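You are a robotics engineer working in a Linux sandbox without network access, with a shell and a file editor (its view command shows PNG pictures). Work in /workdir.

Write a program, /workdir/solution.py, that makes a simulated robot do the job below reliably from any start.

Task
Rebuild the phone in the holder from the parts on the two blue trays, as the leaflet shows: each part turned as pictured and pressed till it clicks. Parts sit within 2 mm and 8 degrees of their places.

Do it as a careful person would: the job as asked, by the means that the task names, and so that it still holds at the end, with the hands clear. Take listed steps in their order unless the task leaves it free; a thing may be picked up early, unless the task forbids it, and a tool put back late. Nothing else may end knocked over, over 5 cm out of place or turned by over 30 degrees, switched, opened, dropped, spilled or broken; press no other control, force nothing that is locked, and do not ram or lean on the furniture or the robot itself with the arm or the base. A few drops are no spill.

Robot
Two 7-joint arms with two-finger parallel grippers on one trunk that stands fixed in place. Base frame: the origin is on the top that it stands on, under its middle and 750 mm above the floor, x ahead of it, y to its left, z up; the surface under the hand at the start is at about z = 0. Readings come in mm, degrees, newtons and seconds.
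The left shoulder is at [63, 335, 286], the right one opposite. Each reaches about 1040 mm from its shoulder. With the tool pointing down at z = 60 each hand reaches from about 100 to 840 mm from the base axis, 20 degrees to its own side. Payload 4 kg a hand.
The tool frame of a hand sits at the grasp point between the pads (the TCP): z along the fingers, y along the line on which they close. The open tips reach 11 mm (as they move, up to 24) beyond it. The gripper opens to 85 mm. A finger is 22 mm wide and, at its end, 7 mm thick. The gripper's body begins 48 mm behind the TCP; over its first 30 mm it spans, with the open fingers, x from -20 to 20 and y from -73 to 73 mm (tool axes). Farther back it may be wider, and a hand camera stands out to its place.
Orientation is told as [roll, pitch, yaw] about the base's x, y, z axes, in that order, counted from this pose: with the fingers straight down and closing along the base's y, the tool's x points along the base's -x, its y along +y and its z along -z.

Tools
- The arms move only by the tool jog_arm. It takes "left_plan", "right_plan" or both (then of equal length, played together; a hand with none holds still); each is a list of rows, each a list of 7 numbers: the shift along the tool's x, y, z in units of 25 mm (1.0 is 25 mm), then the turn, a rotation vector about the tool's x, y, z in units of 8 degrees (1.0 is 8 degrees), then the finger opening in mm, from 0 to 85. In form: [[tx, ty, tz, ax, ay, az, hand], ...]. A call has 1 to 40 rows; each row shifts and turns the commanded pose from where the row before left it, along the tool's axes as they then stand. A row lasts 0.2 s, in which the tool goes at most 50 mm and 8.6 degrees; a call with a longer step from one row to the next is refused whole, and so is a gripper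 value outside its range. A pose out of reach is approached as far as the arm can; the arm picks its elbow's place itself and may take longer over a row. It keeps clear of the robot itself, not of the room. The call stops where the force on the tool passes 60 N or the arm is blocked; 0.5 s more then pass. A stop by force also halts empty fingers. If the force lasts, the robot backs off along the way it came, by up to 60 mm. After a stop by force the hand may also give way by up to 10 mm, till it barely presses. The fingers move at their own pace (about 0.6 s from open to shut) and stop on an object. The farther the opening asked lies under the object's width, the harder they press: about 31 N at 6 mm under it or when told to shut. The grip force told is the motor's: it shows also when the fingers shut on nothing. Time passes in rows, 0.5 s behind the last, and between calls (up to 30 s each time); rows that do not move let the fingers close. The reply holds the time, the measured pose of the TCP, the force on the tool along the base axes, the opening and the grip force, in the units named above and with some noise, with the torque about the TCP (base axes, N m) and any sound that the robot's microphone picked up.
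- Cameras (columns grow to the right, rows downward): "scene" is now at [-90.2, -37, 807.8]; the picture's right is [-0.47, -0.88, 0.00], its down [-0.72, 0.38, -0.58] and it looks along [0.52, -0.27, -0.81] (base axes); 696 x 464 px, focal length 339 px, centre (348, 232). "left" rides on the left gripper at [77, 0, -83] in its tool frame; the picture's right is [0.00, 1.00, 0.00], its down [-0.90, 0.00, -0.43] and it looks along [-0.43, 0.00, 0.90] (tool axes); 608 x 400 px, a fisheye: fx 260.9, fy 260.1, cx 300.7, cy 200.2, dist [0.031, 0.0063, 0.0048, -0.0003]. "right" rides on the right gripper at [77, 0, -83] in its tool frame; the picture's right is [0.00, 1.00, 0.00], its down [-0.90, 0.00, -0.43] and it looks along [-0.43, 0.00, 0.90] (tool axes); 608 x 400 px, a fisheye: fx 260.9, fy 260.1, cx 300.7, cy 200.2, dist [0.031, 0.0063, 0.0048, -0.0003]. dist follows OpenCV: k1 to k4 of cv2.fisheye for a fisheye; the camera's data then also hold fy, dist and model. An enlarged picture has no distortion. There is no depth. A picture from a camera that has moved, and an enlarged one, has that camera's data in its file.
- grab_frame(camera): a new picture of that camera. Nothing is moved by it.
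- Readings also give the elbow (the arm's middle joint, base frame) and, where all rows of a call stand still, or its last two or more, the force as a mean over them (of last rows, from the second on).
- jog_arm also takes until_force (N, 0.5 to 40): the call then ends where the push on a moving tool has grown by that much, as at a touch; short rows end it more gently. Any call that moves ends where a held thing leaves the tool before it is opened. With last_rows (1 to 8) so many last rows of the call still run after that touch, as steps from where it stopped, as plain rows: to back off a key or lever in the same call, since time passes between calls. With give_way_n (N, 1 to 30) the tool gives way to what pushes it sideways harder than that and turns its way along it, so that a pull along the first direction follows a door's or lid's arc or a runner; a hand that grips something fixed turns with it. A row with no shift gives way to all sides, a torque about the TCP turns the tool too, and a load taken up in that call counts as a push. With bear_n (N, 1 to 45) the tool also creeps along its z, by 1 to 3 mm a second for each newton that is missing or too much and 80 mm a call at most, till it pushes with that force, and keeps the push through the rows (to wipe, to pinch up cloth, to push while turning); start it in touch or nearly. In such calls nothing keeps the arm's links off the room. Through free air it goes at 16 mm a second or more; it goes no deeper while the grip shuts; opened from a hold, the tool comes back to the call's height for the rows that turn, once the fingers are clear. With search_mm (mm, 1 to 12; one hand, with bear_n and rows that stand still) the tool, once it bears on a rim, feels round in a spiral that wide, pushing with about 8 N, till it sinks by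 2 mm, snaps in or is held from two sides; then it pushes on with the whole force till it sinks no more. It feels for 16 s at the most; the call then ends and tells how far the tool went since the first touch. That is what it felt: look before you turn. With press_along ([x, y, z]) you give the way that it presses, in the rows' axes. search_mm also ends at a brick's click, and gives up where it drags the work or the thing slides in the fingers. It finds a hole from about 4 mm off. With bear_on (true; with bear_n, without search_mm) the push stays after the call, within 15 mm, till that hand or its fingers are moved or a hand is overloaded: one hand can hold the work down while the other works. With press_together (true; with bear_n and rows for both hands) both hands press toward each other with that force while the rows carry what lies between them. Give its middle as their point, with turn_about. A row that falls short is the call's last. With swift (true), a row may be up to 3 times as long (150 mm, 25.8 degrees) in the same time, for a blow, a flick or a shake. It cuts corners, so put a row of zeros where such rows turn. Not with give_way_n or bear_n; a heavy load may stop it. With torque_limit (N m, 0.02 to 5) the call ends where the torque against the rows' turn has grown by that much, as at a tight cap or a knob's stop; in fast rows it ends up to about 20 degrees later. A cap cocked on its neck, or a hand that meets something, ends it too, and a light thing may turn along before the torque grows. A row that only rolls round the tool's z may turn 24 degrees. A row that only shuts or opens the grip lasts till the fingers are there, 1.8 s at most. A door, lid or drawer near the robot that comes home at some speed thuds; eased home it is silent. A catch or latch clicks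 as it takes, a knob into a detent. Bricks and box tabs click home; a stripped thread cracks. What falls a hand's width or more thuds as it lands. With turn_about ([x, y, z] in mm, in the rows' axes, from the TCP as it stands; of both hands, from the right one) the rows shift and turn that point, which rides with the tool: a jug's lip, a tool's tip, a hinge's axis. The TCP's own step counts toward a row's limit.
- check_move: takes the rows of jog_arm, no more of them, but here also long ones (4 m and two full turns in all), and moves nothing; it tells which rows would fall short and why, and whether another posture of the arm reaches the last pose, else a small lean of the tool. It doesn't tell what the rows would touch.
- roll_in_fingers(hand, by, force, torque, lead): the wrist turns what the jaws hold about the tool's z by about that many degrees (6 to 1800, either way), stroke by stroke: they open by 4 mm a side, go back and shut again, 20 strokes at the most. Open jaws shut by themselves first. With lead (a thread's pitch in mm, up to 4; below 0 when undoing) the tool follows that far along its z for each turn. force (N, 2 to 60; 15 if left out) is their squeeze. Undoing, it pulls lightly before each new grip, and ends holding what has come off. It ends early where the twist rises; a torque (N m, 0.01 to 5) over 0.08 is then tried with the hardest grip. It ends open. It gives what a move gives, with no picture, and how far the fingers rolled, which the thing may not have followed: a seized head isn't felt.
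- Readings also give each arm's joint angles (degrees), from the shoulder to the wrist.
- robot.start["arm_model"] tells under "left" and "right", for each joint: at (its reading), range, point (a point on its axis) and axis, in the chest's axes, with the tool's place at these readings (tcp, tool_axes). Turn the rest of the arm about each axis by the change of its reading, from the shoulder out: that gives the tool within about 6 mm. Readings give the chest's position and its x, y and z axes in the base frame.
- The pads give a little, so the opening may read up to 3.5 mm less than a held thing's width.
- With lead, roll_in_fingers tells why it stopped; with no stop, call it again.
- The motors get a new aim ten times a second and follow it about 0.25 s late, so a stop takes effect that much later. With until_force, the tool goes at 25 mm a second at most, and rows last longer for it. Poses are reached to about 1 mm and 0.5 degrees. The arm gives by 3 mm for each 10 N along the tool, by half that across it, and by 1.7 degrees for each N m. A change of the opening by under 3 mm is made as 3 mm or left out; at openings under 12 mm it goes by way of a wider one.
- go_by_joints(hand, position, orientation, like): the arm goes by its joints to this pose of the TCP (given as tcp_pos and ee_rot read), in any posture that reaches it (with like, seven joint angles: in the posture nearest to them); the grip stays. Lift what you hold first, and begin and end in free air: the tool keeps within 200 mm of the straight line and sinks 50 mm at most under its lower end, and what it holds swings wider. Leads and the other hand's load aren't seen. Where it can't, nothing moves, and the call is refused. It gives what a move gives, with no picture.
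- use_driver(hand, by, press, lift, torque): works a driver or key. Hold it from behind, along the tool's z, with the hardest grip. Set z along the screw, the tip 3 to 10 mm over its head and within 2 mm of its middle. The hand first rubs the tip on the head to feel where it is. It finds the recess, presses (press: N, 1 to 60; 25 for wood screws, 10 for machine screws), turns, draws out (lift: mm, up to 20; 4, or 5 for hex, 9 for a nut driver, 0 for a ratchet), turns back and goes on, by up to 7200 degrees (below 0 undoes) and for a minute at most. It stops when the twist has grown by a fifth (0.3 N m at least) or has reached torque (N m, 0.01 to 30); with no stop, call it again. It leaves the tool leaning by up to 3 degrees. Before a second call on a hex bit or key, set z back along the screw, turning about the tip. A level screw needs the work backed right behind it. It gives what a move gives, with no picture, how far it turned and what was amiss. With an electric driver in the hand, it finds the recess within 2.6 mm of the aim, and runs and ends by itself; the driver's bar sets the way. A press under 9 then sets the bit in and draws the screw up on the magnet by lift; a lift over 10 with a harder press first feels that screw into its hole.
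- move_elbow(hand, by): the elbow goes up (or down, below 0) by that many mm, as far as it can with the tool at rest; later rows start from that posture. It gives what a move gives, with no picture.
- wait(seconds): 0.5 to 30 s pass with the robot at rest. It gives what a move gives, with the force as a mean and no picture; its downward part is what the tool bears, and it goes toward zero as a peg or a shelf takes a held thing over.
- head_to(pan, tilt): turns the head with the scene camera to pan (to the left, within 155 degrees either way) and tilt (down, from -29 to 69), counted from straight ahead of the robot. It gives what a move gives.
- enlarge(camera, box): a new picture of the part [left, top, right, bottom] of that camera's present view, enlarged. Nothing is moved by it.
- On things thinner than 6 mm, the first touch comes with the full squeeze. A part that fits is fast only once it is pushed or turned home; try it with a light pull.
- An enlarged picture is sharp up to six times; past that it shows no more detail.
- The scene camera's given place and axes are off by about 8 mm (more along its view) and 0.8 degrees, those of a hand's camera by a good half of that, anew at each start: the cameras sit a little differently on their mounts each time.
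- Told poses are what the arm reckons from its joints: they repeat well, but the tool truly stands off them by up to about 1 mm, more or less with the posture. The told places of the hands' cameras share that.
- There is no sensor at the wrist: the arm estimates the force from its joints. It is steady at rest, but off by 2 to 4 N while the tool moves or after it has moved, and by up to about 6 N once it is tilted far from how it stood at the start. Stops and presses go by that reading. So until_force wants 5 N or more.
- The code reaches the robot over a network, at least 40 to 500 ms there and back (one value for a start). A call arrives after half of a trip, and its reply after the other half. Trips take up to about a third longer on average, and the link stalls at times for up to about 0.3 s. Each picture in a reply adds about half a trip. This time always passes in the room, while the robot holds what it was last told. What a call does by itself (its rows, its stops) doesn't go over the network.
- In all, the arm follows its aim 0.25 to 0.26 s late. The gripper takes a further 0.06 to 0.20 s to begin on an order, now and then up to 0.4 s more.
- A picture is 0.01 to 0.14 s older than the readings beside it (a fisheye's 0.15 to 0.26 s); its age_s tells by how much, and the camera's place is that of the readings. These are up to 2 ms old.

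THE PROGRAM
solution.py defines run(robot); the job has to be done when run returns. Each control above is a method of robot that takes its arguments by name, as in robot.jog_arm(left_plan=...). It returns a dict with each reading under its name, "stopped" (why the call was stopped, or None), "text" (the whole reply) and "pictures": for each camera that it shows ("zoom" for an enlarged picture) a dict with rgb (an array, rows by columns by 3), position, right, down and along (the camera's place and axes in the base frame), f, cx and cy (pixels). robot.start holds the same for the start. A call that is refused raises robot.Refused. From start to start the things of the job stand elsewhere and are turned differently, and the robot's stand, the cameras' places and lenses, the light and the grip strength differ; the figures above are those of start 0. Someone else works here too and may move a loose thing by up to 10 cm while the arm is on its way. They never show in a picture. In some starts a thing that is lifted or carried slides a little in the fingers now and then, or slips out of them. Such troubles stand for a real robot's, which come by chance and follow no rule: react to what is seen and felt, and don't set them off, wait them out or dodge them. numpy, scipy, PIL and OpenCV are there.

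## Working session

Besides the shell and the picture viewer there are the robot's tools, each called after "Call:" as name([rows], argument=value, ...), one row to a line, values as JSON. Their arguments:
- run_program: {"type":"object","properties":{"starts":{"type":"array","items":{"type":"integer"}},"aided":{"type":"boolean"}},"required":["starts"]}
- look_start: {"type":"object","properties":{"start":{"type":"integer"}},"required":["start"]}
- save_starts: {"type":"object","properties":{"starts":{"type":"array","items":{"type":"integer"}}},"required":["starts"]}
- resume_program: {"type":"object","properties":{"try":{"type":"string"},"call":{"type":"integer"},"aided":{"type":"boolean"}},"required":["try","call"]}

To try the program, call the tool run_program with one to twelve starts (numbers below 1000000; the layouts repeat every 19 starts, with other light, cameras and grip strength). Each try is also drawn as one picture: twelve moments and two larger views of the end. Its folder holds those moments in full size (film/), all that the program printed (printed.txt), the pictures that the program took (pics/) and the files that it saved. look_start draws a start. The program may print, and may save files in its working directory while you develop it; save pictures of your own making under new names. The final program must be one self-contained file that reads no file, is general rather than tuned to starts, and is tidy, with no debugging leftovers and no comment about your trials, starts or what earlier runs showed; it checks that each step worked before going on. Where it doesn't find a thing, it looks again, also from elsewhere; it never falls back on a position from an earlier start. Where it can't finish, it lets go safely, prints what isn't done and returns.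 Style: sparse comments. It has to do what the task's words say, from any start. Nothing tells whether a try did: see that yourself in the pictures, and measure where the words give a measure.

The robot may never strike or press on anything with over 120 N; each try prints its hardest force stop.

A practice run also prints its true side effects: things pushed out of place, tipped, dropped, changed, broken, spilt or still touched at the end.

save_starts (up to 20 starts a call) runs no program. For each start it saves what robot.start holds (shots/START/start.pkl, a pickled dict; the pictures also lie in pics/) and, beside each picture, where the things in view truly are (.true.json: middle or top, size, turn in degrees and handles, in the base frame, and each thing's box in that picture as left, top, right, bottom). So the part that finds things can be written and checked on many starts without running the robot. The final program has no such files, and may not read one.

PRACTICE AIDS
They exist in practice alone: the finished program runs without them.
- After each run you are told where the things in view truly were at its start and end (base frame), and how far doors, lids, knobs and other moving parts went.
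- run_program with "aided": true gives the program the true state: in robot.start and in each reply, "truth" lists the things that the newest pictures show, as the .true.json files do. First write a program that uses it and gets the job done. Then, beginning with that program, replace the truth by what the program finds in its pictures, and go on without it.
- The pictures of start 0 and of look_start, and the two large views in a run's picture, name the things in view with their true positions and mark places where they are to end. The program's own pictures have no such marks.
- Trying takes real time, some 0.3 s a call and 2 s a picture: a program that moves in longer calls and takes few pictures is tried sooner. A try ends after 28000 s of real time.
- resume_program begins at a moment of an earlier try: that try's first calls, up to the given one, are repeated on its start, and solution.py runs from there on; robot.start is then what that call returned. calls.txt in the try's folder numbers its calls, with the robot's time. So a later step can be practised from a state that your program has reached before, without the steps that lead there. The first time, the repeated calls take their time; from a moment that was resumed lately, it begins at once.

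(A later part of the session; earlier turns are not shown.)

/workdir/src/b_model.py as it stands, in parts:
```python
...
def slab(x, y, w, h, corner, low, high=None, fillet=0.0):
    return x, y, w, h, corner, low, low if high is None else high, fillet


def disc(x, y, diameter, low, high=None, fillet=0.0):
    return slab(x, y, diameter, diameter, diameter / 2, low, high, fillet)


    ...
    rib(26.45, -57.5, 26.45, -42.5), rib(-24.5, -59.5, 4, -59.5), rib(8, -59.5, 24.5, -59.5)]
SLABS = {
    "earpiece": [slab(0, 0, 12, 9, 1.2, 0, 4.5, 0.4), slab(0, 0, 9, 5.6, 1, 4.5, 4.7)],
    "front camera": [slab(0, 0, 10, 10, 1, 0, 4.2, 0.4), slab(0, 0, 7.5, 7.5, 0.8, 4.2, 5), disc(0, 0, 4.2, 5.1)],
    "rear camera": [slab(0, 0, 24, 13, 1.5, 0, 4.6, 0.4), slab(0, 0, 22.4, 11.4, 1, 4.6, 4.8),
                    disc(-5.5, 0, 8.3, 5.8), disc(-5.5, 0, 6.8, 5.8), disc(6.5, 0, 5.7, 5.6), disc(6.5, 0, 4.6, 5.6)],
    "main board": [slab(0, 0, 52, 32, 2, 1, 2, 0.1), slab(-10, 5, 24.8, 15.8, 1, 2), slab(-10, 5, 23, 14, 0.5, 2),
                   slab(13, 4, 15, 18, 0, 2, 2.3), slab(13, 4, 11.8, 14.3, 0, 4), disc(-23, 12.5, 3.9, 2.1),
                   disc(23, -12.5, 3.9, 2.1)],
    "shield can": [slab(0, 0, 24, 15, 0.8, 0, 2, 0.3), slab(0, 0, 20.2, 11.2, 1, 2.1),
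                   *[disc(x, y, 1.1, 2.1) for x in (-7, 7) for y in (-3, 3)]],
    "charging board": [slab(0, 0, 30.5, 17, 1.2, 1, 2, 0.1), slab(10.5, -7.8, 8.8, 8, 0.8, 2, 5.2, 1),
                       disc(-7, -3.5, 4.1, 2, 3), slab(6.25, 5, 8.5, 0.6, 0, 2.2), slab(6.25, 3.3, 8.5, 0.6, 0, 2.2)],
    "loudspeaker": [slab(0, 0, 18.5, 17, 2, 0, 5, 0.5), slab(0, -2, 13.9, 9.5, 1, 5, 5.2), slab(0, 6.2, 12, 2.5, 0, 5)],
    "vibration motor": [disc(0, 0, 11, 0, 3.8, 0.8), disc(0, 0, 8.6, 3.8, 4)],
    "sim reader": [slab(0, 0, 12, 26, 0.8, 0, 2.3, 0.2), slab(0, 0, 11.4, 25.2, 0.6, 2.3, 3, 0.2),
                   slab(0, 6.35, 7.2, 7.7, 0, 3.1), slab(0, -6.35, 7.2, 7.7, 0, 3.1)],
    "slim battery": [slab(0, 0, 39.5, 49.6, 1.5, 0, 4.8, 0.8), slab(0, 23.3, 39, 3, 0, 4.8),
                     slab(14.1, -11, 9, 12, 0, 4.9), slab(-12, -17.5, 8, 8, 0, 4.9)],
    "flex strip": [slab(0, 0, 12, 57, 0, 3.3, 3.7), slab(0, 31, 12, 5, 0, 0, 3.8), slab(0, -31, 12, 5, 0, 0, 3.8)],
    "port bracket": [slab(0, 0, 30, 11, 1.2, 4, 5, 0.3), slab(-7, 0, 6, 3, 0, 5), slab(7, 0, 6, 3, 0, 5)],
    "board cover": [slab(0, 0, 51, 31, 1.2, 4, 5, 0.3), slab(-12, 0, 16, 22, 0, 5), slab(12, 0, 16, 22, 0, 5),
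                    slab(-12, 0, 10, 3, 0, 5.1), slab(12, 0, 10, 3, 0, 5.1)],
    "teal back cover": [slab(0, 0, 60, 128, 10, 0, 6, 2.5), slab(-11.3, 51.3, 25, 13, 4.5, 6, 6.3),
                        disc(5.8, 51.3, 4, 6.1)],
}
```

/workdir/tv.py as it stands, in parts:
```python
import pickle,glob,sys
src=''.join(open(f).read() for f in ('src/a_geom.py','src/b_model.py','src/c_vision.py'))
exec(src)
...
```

View /workdir/tmp/a.png

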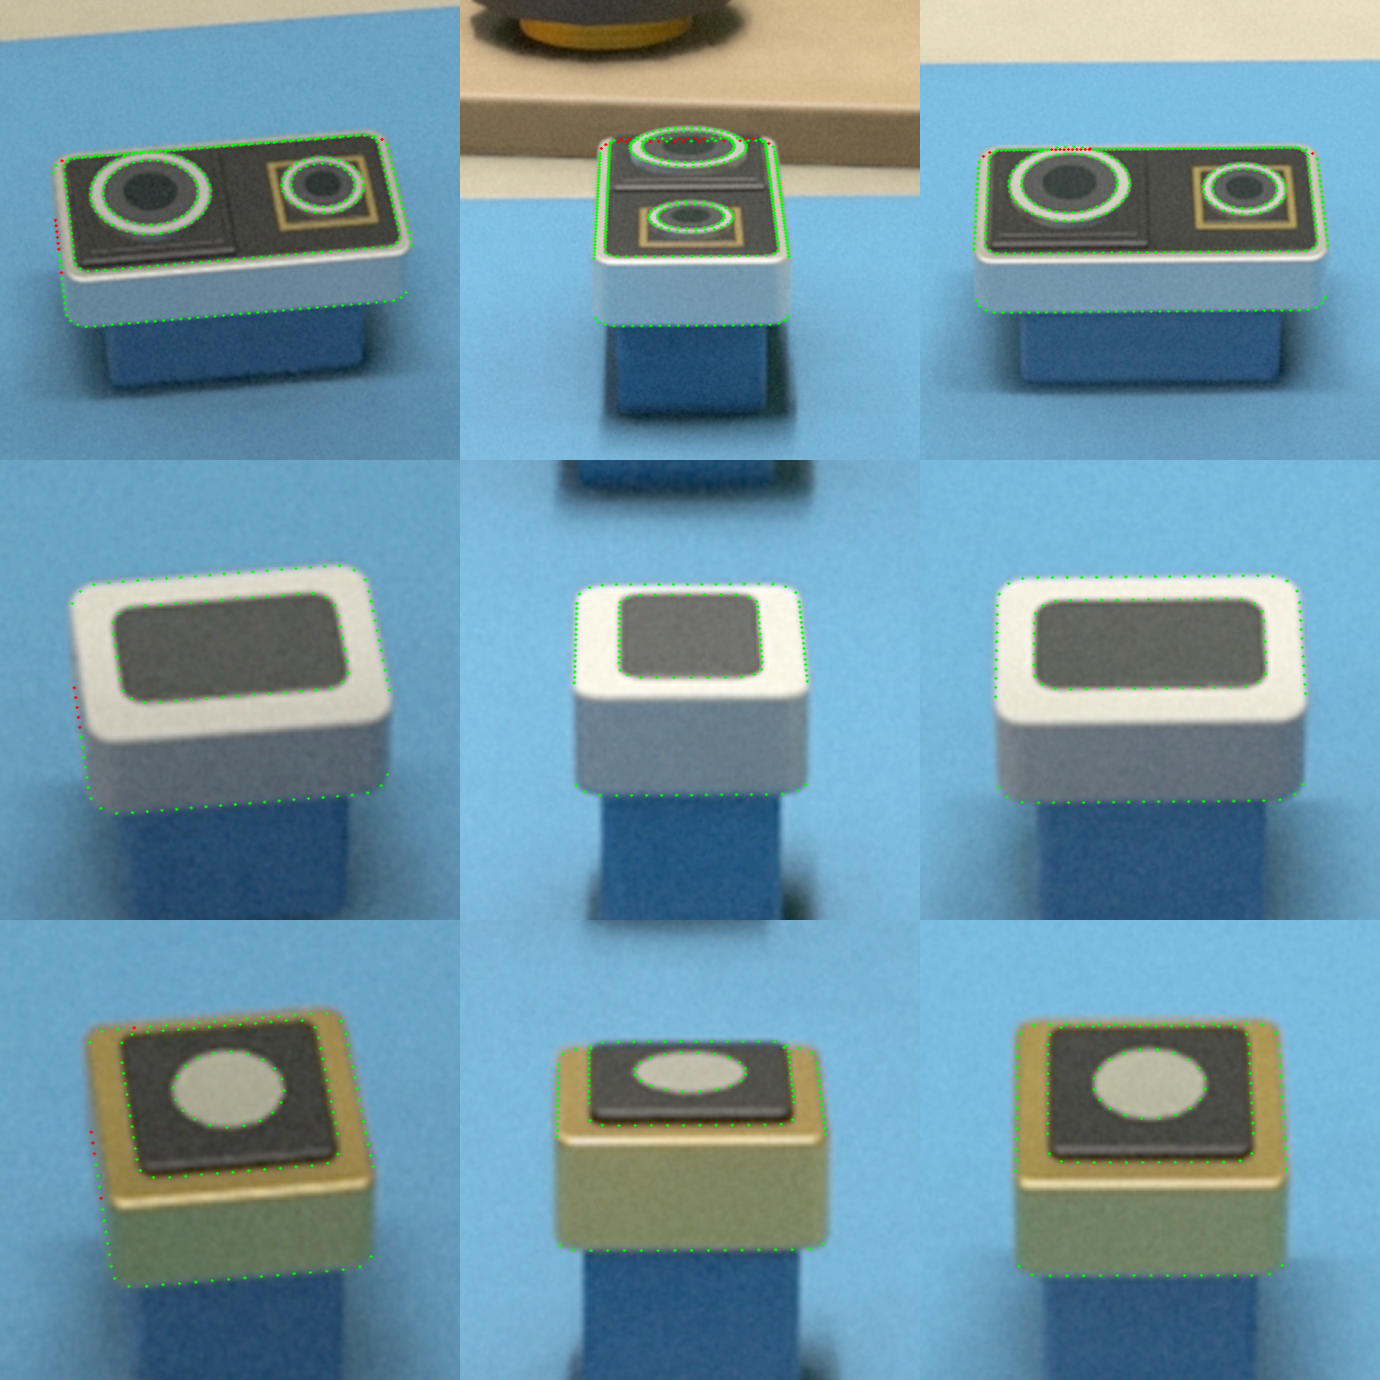

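```bash
cd /workdir && python tmp/pb.py shield charg loud && cp tmp/a.png tmp/b.png && python tmp/pb.py sim vib brack && cp tmp/a.png tmp/c.png && python tmp/pb.py main batt flex && cp tmp/a.png tmp/d.png && python tmp/pb.py cover
```

```text
shield can [-0.   -0.    0.   -0.28 -0.99 -0.   -1.76 -0.74 -0.  ]
[-0.    0.   23.92 14.85  1.07 -0.    1.76  0.  ] n 450 share 0.79 rms 0.059
[ 0.08 -0.12 20.03 11.01  1.08  2.44  2.44  0.  ] n 360 share 0.91 rms 0.049
[-7.01 -3.05  0.95  0.95  0.48  2.46  2.46  0.  ] n 24 share 0.97 rms 0.038
[-7.03  2.98  0.96  0.96  0.48  2.45  2.45  0.  ] n 24 share 0.97 rms 0.037
[ 7.03 -3.01  0.96  0.96  0.48  2.43  2.43  0.  ] n 24 share 0.99 rms 0.024
[7.01 3.02 0.98 0.98 0.49 2.42 2.42 0.  ] n 12 share 0.98 rms 0.026
[289.94 214.93  13.26] [ 0.31  0.12  0.7  -0.18  0.41 -0.11 -0.21 -0.56 -0.61]
charging board [-0.   -0.   -0.   -0.13 -1.06 -0.   -0.7   0.39  0.  ]
[ 0.    0.   30.41 16.93  1.57  1.    1.99  0.19] n 492 share 0.95 rms 0.029
[10.4  -7.96  9.04  7.97  1.22  2.52  5.08  1.32] n 192 share 0.74 rms 0.063
[-7.   -3.52  4.06  4.06  2.03  1.97  3.09  0.  ] n 72 share 0.84 rms 0.044
[6.25 4.84 8.5  0.62 0.   1.97 1.97 0.  ] n 96 share 0.92 rms 0.060
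[6.25 3.16 8.5  0.6  0.   1.96 1.96 0.  ] n 96 share 0.94 rms 0.052
[296.09 153.11  13.78] [ 0.18 -0.09 -0.53 -0.1  -0.22  0.16 -0.13  0.34  0.22]
loudspeaker [ 0.   -0.   -0.   -0.35 -0.76 -0.   -0.98  0.1  -0.  ]
[-0.    0.   18.37 17.01  2.14 -0.    4.94  0.55] n 408 share 0.96 rms 0.041
[ 0.06 -2.03 13.89  9.4   1.12  5.    5.21  0.  ] n 270 share 0.96 rms 0.042
[ 0.07  6.18 12.05  2.47  0.    5.13  5.13  0.  ] n 162 share 0.80 rms 0.076
[302.49  93.47  13.49] [ 0.21 -0.15  0.3  -0.22  0.06 -0.07 -0.04  0.11 -0.3 ]
sim reader [-0.   -0.   -0.    0.22 -1.64 -0.   -0.81 -0.03 -0.  ]
[-0.   -0.   11.26 25.42  0.78 -0.    3.37  0.  ] n 426 share 0.95 rms 0.040
[ 0.    0.06 11.26 25.31  0.69  3.18  3.4   0.07] n 432 share 0.98 rms 0.027
[0.02 6.32 7.08 7.57 0.   3.55 3.55 0.  ] n 162 share 0.93 rms 0.050
[ 0.02 -6.29  7.09  7.58  0.    3.53  3.53  0.  ] n 162 share 0.95 rms 0.039
[234.19 208.51  13.12] [-0.02 -0.16  0.75  0.02  0.32 -0.48  0.01 -0.12 -0.25]
vibration motor [-0.   -0.    0.    0.3  -0.14  0.    0.    0.29  0.  ]
[ 0.   -0.   10.93 10.93  5.47 -0.    3.87  0.85] n 204 share 0.99 rms 0.022
[-0.    0.    8.52  8.52  4.26  4.02  4.12  0.  ] n 156 share 0.90 rms 0.055
[240.51 146.99  13.29] [-0.12 -0.1  -0.15  0.16 -0.08  0.09 -0.01  0.2   0.03]
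port bracket [ 0.   -0.    0.   -0.1  -0.25 -0.   -0.33  0.19 -0.  ]
[ 0.   -0.   29.85 10.81  1.59  4.    4.95  0.  ] n 468 share 0.93 rms 0.051
[-7.    0.01  6.02  3.01  0.    5.04  5.04  0.  ] n 96 share 0.99 rms 0.018
[7.03 0.01 6.02 3.01 0.   5.04 5.04 0.  ] n 96 share 0.99 rms 0.022
[247.07  87.04  13.  ] [ 0.02 -0.25  0.95 -0.11  0.35 -0.49  0.08 -0.04 -0.41]
main board [ 0.   -0.   -0.   -0.04 -2.24 -0.   -0.01  0.07  0.  ]
[ 0.    0.   51.95 32.05  2.13  1.    2.35  0.5 ] n 990 share 0.95 rms 0.040
[-10.    5.   24.8  15.8   1.    2.    2.    0. ] n 0 share 0.00 rms 0.000
[-9.96  4.96 22.83 13.77  0.42  1.97  1.97  0.  ] n 144 share 0.98 rms 0.012
[12.95  3.95 14.86 17.99  0.    2.07  2.89  0.  ] n 349 share 0.92 rms 0.053
[12.89  3.93 11.66 13.97  0.    4.44  4.44  0.  ] n 294 share 0.67 rms 0.062
[-22.99  12.54   3.88   3.88   1.94   2.06   2.06   0.  ] n 48 share 0.95 rms 0.041
[ 22.97 -12.52   3.88   3.88   1.94   2.14   2.14   0.  ] n 48 share 0.98 rms 0.030
[ 287.64 -194.97   12.7 ] [ 0.09 -0.36 -0.9  -0.18  0.1   0.67  0.07  0.35  0.35]
slim battery [ 0.    0.04  0.    0.27 -1.64  0.   -0.77  0.38  0.  ]
[-0.    0.   38.74 49.47  1.3  -0.    5.19  0.48] n 1044 share 0.95 rms 0.028
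[ 0.06 23.15 39.18  3.1   0.    4.93  4.93  0.  ] n 492 share 0.96 rms 0.039
[ 14.1  -11.21   9.03  12.02   0.     5.1    5.1    0.  ] n 240 share 0.92 rms 0.052
[-11.93 -17.65   7.97   7.97   0.     5.05   5.05   0.  ] n 180 share 0.84 rms 0.031
[ 290.26 -271.91   12.67] [ 0.24 -0.18 -0.1   0.16  0.13  0.51 -0.5   0.1  -0.28]
flex strip [-0.   -0.   -0.   -1.14 -3.43  0.   -0.16 -0.44  0.  ]
[-0.    0.   12.05 57.47  0.    3.3   3.4   0.  ] n 607 share 0.92 rms 0.038
[ 0.25 31.37 12.07  5.07  0.    0.08  3.48  0.  ] n 123 share 0.64 rms 0.047
[  0.02 -31.47  12.09   4.72   0.     0.04   3.45   0.  ] n 102 share 0.79 rms 0.078
[ 200.07 -266.95   12.9 ] [ 0.1   0.32 -0.1  -0.66 -0.44  0.4   0.51  0.05 -0.23]
board cover [ 0.   -0.   -0.    0.99 -3.07  0.    0.29 -0.31  0.  ]
[-0.   -0.   51.14 31.06  1.72  4.    4.98  0.3 ] n 960 share 0.98 rms 0.024
[-12.    -0.02  16.05  22.08   0.     5.19   5.19   0.  ] n 444 share 0.97 rms 0.022
[12.   -0.01 16.04 22.06  0.    5.14  5.14  0.  ] n 444 share 0.97 rms 0.019
[-11.98  -0.02  10.16   3.1    0.     5.18   5.18   0.  ] n 144 share 0.98 rms 0.022
[12.01 -0.01 10.16  3.1   0.    5.13  5.13  0.  ] n 144 share 0.99 rms 0.020
[ 203.55 -190.28   12.47] [-0.43 -0.09 -0.46  0.65 -0.14  0.54 -0.12  0.26  0.1 ]
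teal back cover [ 0.1  -0.3   0.   -0.92 -3.16 -0.    1.06 -2.69  0.   -0.01 -0.    0.  ]
[  0.     0.    60.15 127.65  10.58  -0.     5.79   2.67] n 1770 share 0.85 rms 0.054
[-11.97  51.02  24.56  12.89   5.     6.29   6.58   0.  ] n 326 share 0.94 rms 0.046
[ 5.36 51.12  3.83  3.83  1.91  6.3   6.3   0.  ] n 53 share 0.92 rms 0.053
[ 241.93 -350.47   12.49] [-0.17 -0.11 -0.06 -0.1  -0.7   0.28  0.49 -0.    0.31 -0.24  0.78 -0.36]
```

View /workdir/tmp/b.png

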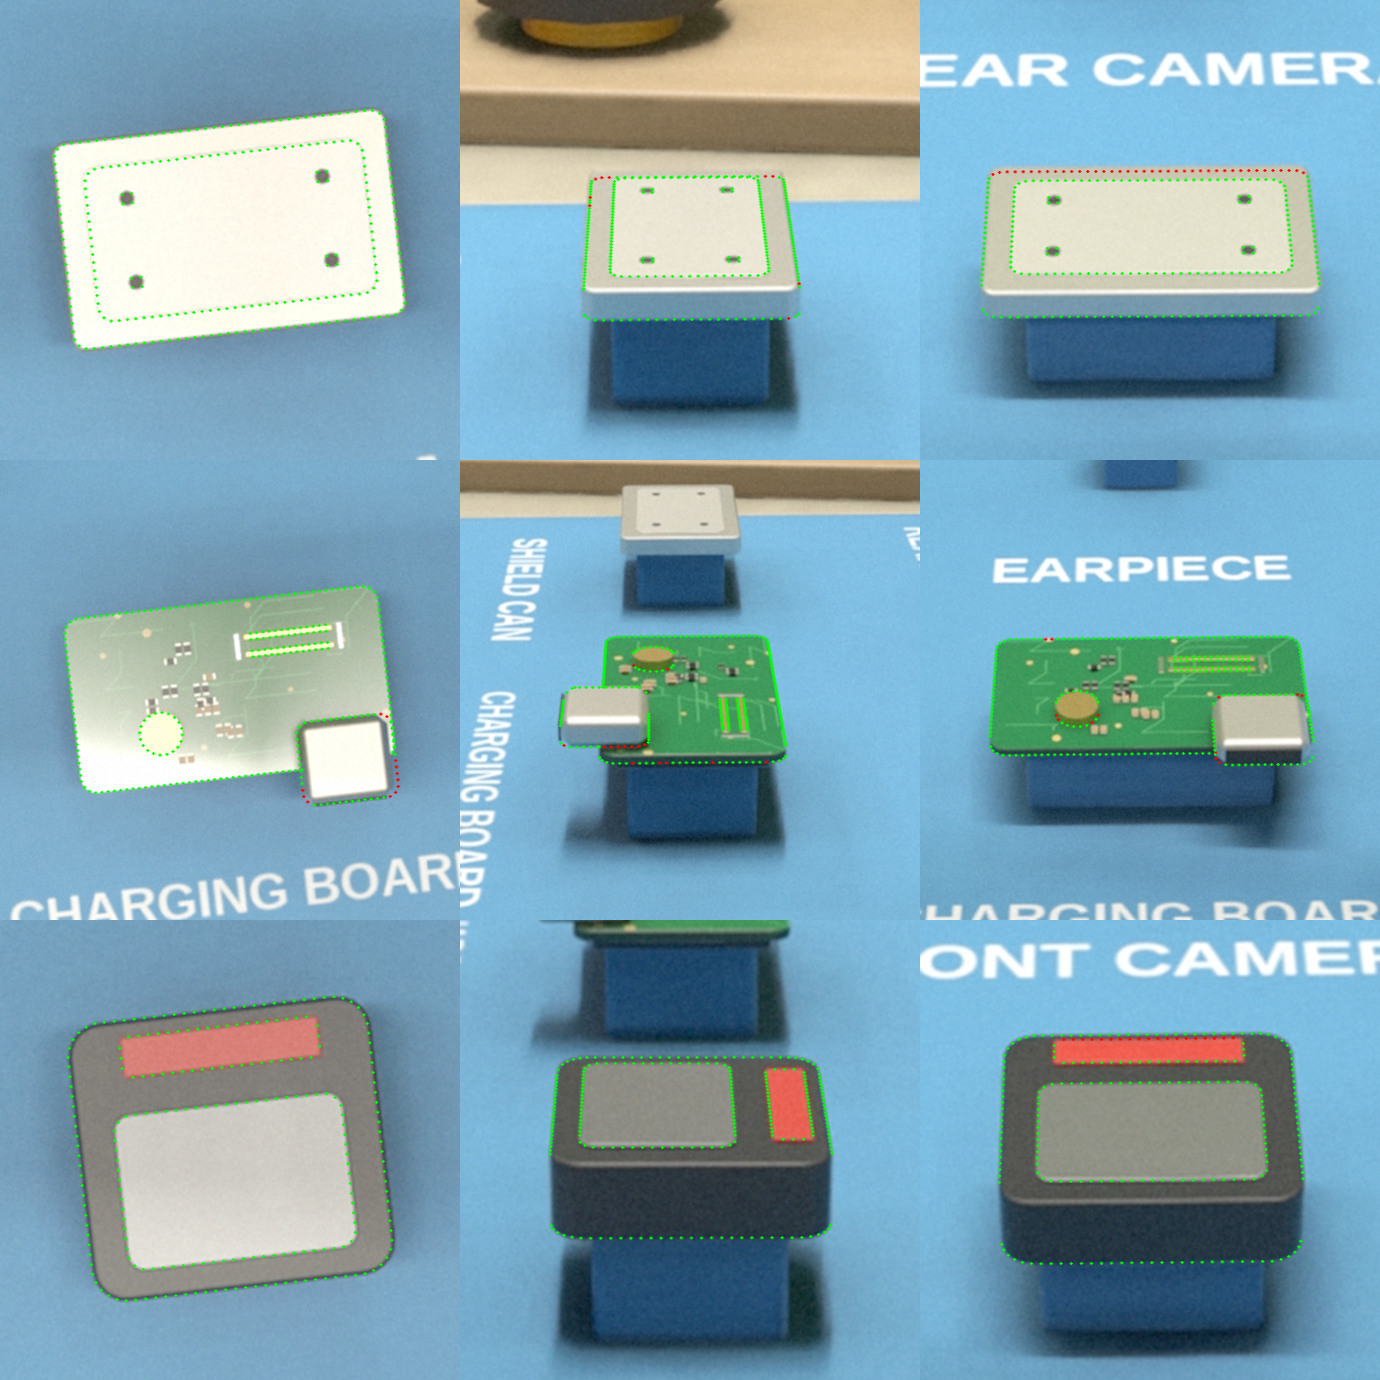

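View /workdir/tmp/c.png

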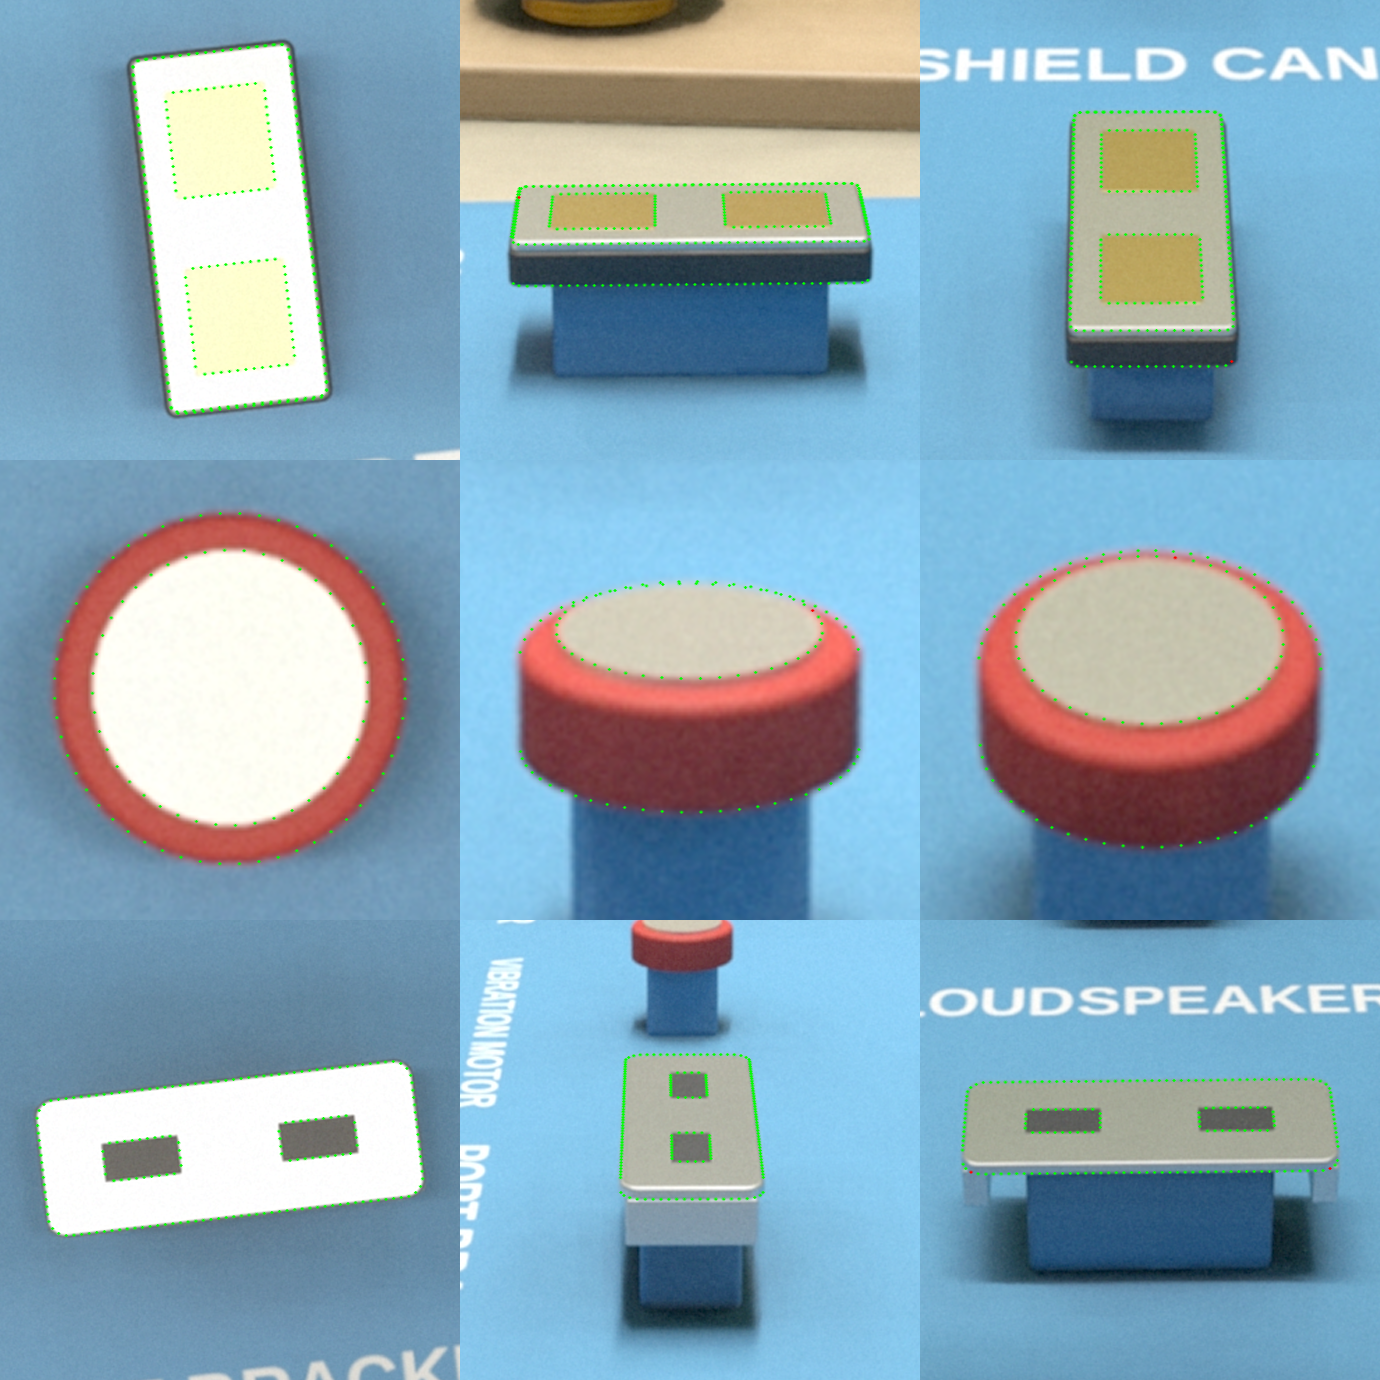

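View /workdir/tmp/d.png

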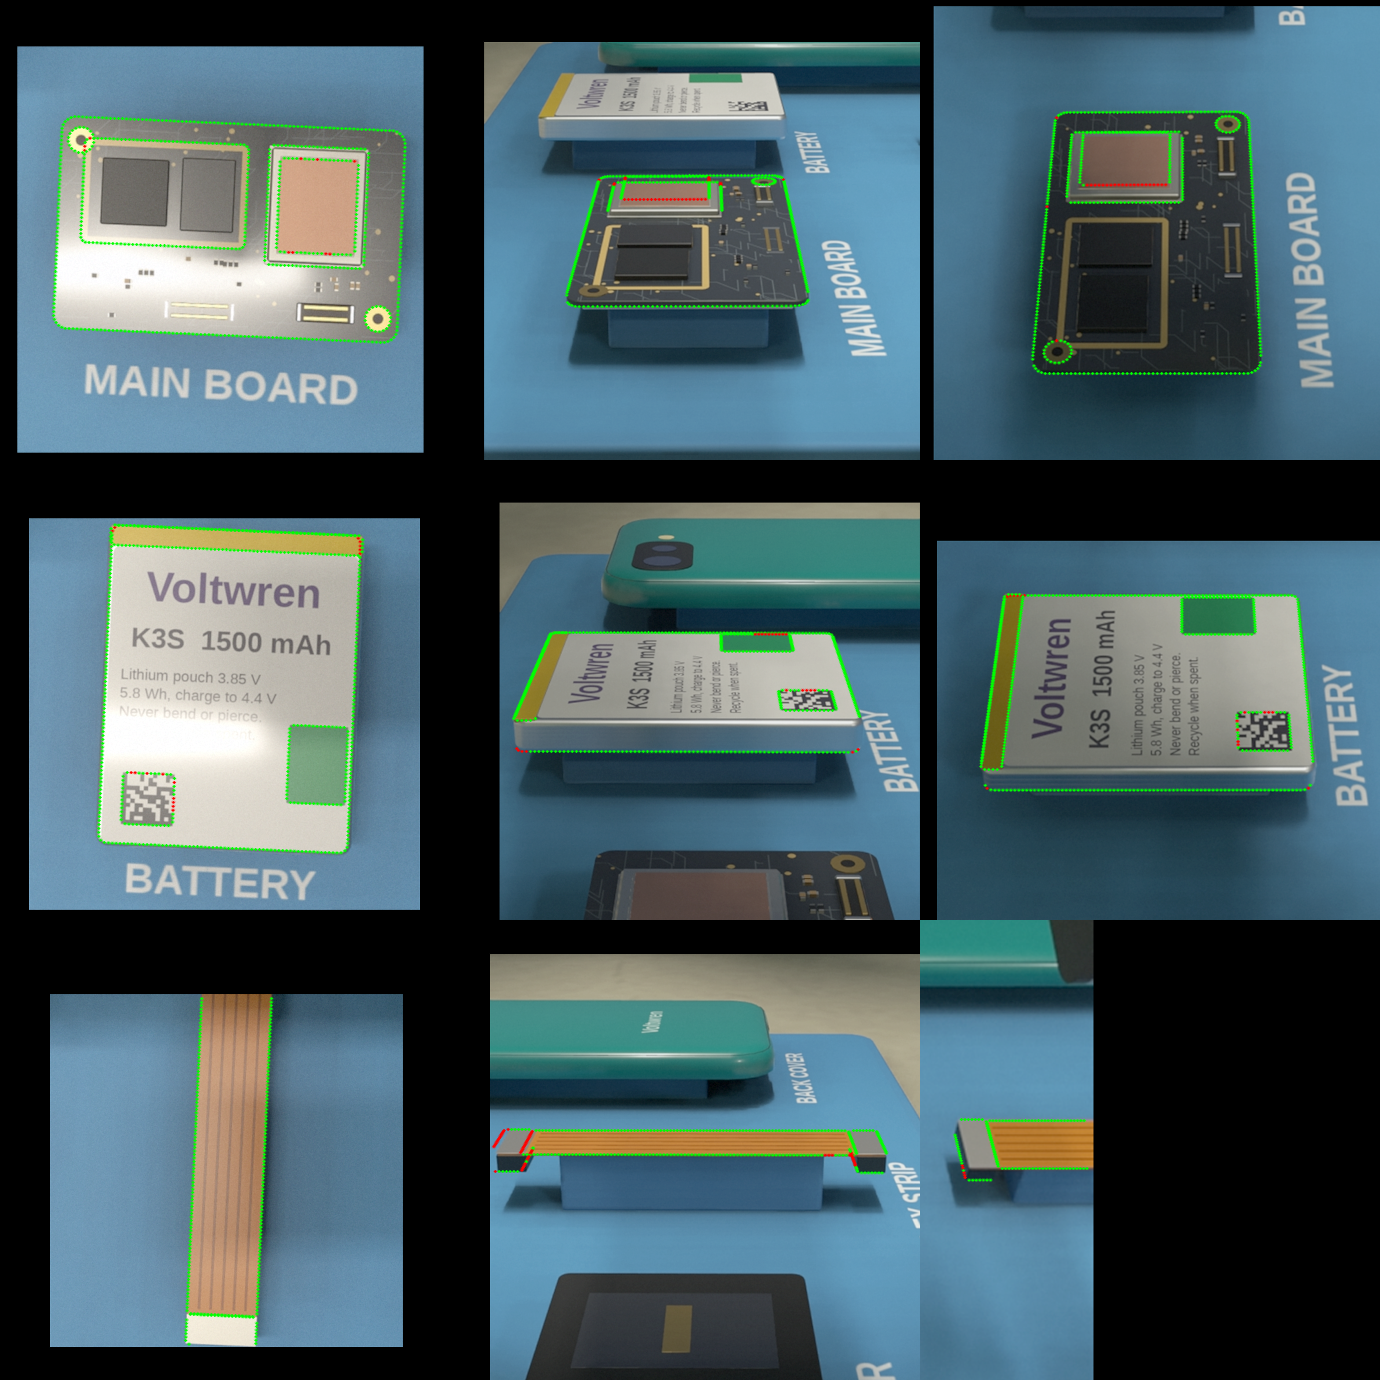

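View /workdir/tmp/a.png

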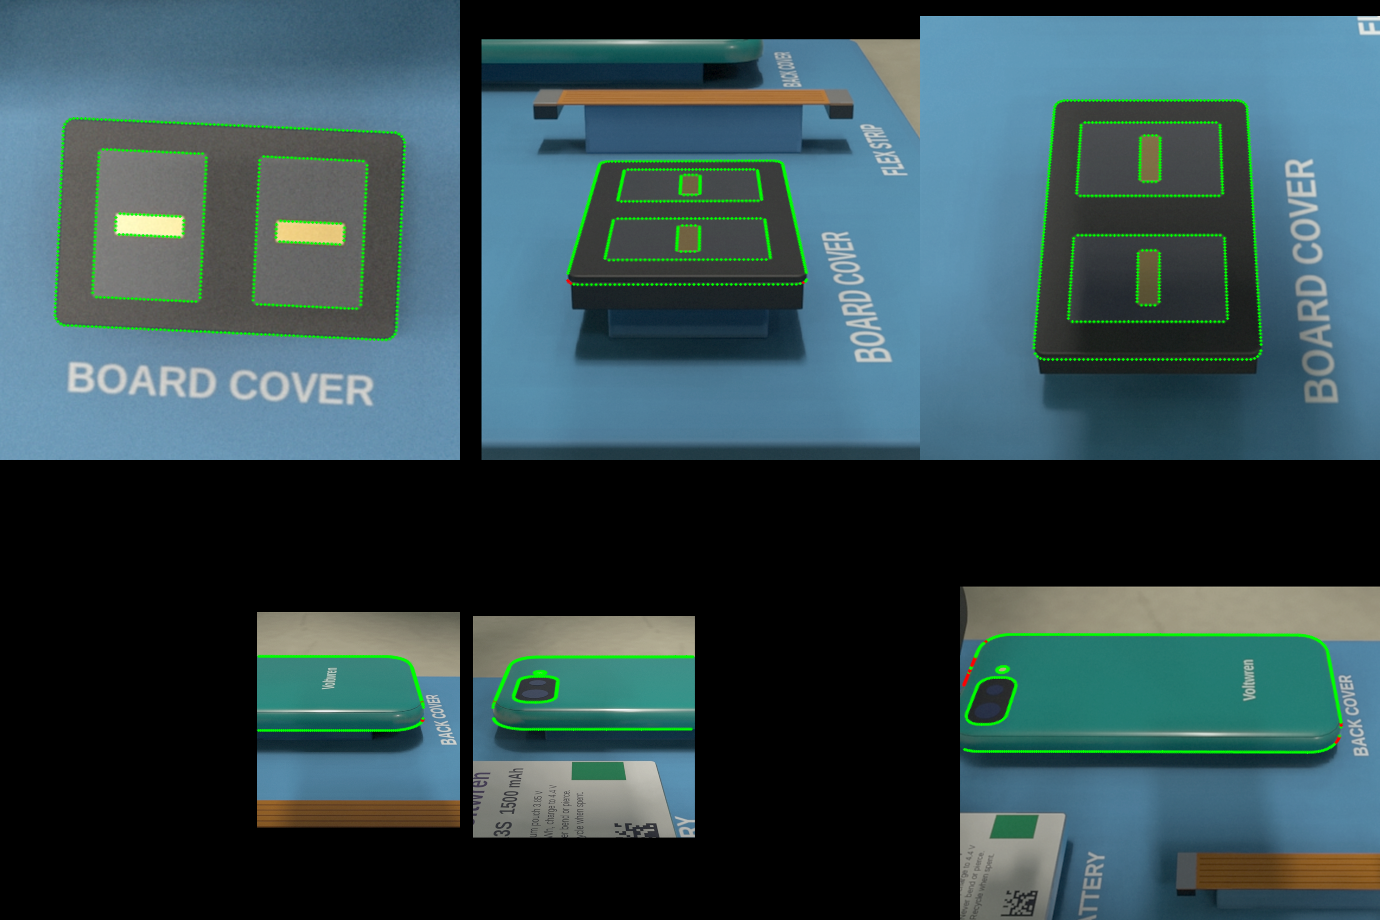

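```bash
cd /workdir && python - <<'E'
s=open('src/b_model.py').read()
b=s.index('SLABS = {')
s=s[:b]+'''SLABS = {
    "earpiece": [slab(0, 0, 11.95, 8.95, 1.3, 0.2, 4.55, 0.35), slab(0, 0, 9, 5.5, 1.1, 4.55)],
    "front camera": [slab(0, 0, 9.85, 9.85, 0.9, 0.2, 4.5, 0.3), slab(0, 0, 7.5, 7.5, 0.8, 4.6, 5.05),
                     disc(0, 0, 4.1, 5.25)],
    "rear camera": [slab(0, 0, 23.9, 12.8, 1.6, 0.2, 4.55, 0.35), slab(0, 0, 22.35, 11.35, 1.1, 4.85),
                    disc(-5.5, 0, 8.3, 6.35), disc(-5.5, 0, 6.55, 6.35), disc(6.5, 0, 5.65, 5.75),
                    disc(6.5, 0, 4.4, 5.75)],
    "main board": [slab(0, 0, 52, 32, 2.1, 1, 2.05, 0.1), slab(-10, 5, 24.8, 15.8, 1, 2.1),
                   slab(-10, 5, 22.85, 13.8, 0.4, 2.1), slab(13, 4, 14.9, 18, 0.5, 2.1, 4.1, 0.3),
                   slab(13, 4, 11.7, 14.1, 0, 4.2), disc(-23, 12.5, 3.9, 2.1), disc(23, -12.5, 3.9, 2.1)],
    "shield can": [slab(0, 0, 23.9, 14.9, 1.05, 0.1, 2.35, 0.3), slab(0, 0, 20, 11, 1.1, 2.45),
                   *[disc(x, y, 1, 2.45) for x in (-7, 7) for y in (-3, 3)]],
    "charging board": [slab(0, 0, 30.4, 16.95, 1.55, 1, 2, 0.15), slab(10.4, -7.95, 9, 8, 1.2, 2.4, 5.1, 1.3),
                       disc(-7, -3.5, 4.05, 2, 3.1), slab(6.25, 4.85, 8.5, 0.6, 0, 2.05),
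                       slab(6.25, 3.15, 8.5, 0.6, 0, 2.05)],
    "loudspeaker": [slab(0, 0, 18.4, 17, 2.1, 0.1, 5, 0.55), slab(0, -2, 13.9, 9.4, 1.1, 5.2),
                    slab(0, 6.2, 12, 2.5, 0, 5.15)],
    "vibration motor": [disc(0, 0, 10.95, 0.1, 3.95, 0.85), disc(0, 0, 8.5, 4.15)],
    "sim reader": [slab(0, 0, 11.9, 25.9, 0.8, 0.1, 2.5, 0.2), slab(0, 0, 11.25, 25.3, 0.7, 3.35),
                   *[slab(0, y, 7.1, 7.6, 0, 3.5) for y in (-6.3, 6.3)]],
    "slim battery": [slab(0, 0, 38.9, 49.5, 1.3, 0, 5.1, 0.5), slab(0, 23.15, 39, 3.1, 0, 5.1),
                     slab(14.1, -11.2, 9, 12, 0, 5.1), slab(-12, -17.6, 8, 8, 0, 5.1)],
    "flex strip": [slab(0, 0, 12, 57, 0, 3.4), *[slab(0, y, 12, 4.8, 0, 3.5) for y in (-30.9, 30.9)]],
    "port bracket": [slab(0, 0, 29.9, 10.85, 1.6, 4, 5, 0.2), *[slab(x, 0, 6, 3, 0, 5.05) for x in (-7, 7)]],
    "board cover": [slab(0, 0, 51.1, 31.05, 1.7, 4, 5, 0.3), *[slab(x, 0, 16, 22, 0, 5.15) for x in (-12, 12)],
                    *[slab(x, 0, 10.1, 3.1, 0, 5.15) for x in (-12, 12)]],
    "teal back cover": [slab(0, 0, 60.1, 127.8, 10.5, 0, 5.9, 2.65), slab(-12, 51, 24.6, 12.9, 5, 6.35),
                        disc(5.4, 51.1, 3.85, 6.3)],
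}

'''
open('src/b_model.py','w').write(s)
E
python tmp/pb.py main flex sim shield batt teal; cat runs/008_start11/printed.txt | cut -c1-330 | head -40
```

```text
shield can [ 0.02 -0.15  0.   -0.49 -0.08 -0.   -1.42 -0.78 -0.  ]
[ 0.    0.   23.9  14.85  1.12  0.1   1.89  0.  ] n 456 share 0.79 rms 0.061
[-0.06 -0.12 20.02 11.01  1.12  2.52  2.52  0.  ] n 372 share 0.91 rms 0.049
[-7.01 -3.05  0.96  0.96  0.48  2.57  2.57  0.  ] n 12 share 0.97 rms 0.037
[-7.02  2.97  0.96  0.96  0.48  2.57  2.57  0.  ] n 12 share 0.97 rms 0.036
[ 7.03 -3.01  0.96  0.96  0.48  2.54  2.54  0.  ] n 12 share 0.97 rms 0.034
[7.02 3.01 0.96 0.96 0.48 2.55 2.55 0.  ] n 12 share 0.97 rms 0.035
[289.9  214.93  13.19] [ 0.29  0.07  0.7  -0.21  0.39 -0.05 -0.18 -0.5  -0.65]
sim reader [ 0.   -0.01 -0.    0.11 -0.59 -0.   -0.23  0.02 -0.  ]
[ 0.    0.   11.32 25.51  0.7   0.1   2.81  0.04] n 432 share 0.88 rms 0.036
[-0.01 -0.02 11.29 25.37  0.68  3.38  3.38  0.  ] n 432 share 0.94 rms 0.048
[ 0.01 -6.37  7.09  7.58  0.    3.63  3.63  0.  ] n 162 share 0.95 rms 0.038
[0.01 6.24 7.08 7.56 0.   3.65 3.65 0.  ] n 162 share 0.91 rms 0.056
[234.22 208.51  13.02] [-0.05 -0.15  0.88 -0.05  0.3  -0.48  0.1  -0.1  -0.36]
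main board [-0.   -0.   -0.   -0.08 -2.93  0.   -0.01 -0.09  0.  ]
[ 0.    0.   51.98 32.09  2.21  1.    2.48  0.52] n 948 share 0.91 rms 0.053
[-10.    5.   24.8  15.8   1.    2.1   2.1   0. ] n 0 share 0.00 rms 0.000
[-10.     5.    22.85  13.8    0.4    2.1    2.1    0.  ] n 0 share 0.00 rms 0.000
[12.84  3.91 14.88 17.81  0.55  2.1   4.54  0.56] n 249 share 0.74 rms 0.062
[12.92  3.94 11.68 13.99  0.    4.43  4.43  0.  ] n 294 share 0.73 rms 0.044
[-23.03  12.52   3.87   3.87   1.94   2.31   2.31   0.  ] n 72 share 0.86 rms 0.064
[ 22.97 -12.52   3.87   3.87   1.94   2.29   2.29   0.  ] n 72 share 0.95 rms 0.045
[ 287.64 -194.93   12.49] [ 0.09 -0.32 -0.88 -0.19 -0.15  0.69  0.07  0.55  0.37]
slim battery [-0.   -0.    0.    0.26 -2.11  0.   -0.76  0.09  0.  ]
[-0.    0.   38.69 49.42  1.25 -0.    5.16  0.33] n 1044 share 0.96 rms 0.028
[ 0.05 23.14 39.16  3.1   0.    4.97  4.97  0.  ] n 492 share 0.97 rms 0.033
[ 14.09 -11.2    9.04  12.02   0.     5.13   5.13   0.  ] n 240 share 0.92 rms 0.052
[-11.93 -17.65   7.97   7.97   0.     5.07   5.07   0.  ] n 180 share 0.83 rms 0.032
[ 290.27 -271.89   12.69] [ 0.25 -0.17 -0.14  0.17  0.15  0.54 -0.49  0.07 -0.28]
flex strip [-0.   -0.   -0.   -0.05 -2.84 -0.   -0.07 -0.37 -0.  ]
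[-0.   -0.   12.12 57.42  0.    3.4   3.4   0.  ] n 609 share 0.93 rms 0.033
[  0.01 -31.26  12.18   5.09   0.     3.44   3.44   0.  ] n 110 share 0.57 rms 0.023
[ 0.23 31.29 12.54  5.14  0.    3.38  3.38  0.  ] n 132 share 0.94 rms 0.039
[ 199.81 -266.91   12.66] [-0.09  0.36  0.33 -0.12 -0.6   0.15  0.21  0.15 -0.35]
teal back cover [ 0.29 -0.44  0.   -0.4  -3.22 -0.    0.94 -2.78  0.   -0.    0.01  0.01]
[  0.     0.    60.05 127.55  10.63  -0.     5.86   2.8 ] n 1770 share 0.84 rms 0.063
[-12.23  50.91  25.07  12.96   5.14   6.55   6.55   0.  ] n 326 share 0.94 rms 0.057
[ 5.03 51.03  3.79  3.79  1.9   6.43  6.43  0.  ] n 53 share 0.96 rms 0.051
[ 241.96 -350.43   12.5 ] [-0.2  -0.12 -0.01  0.   -0.61  0.31  0.44 -0.01  0.34 -0.18  0.66 -0.46]
```

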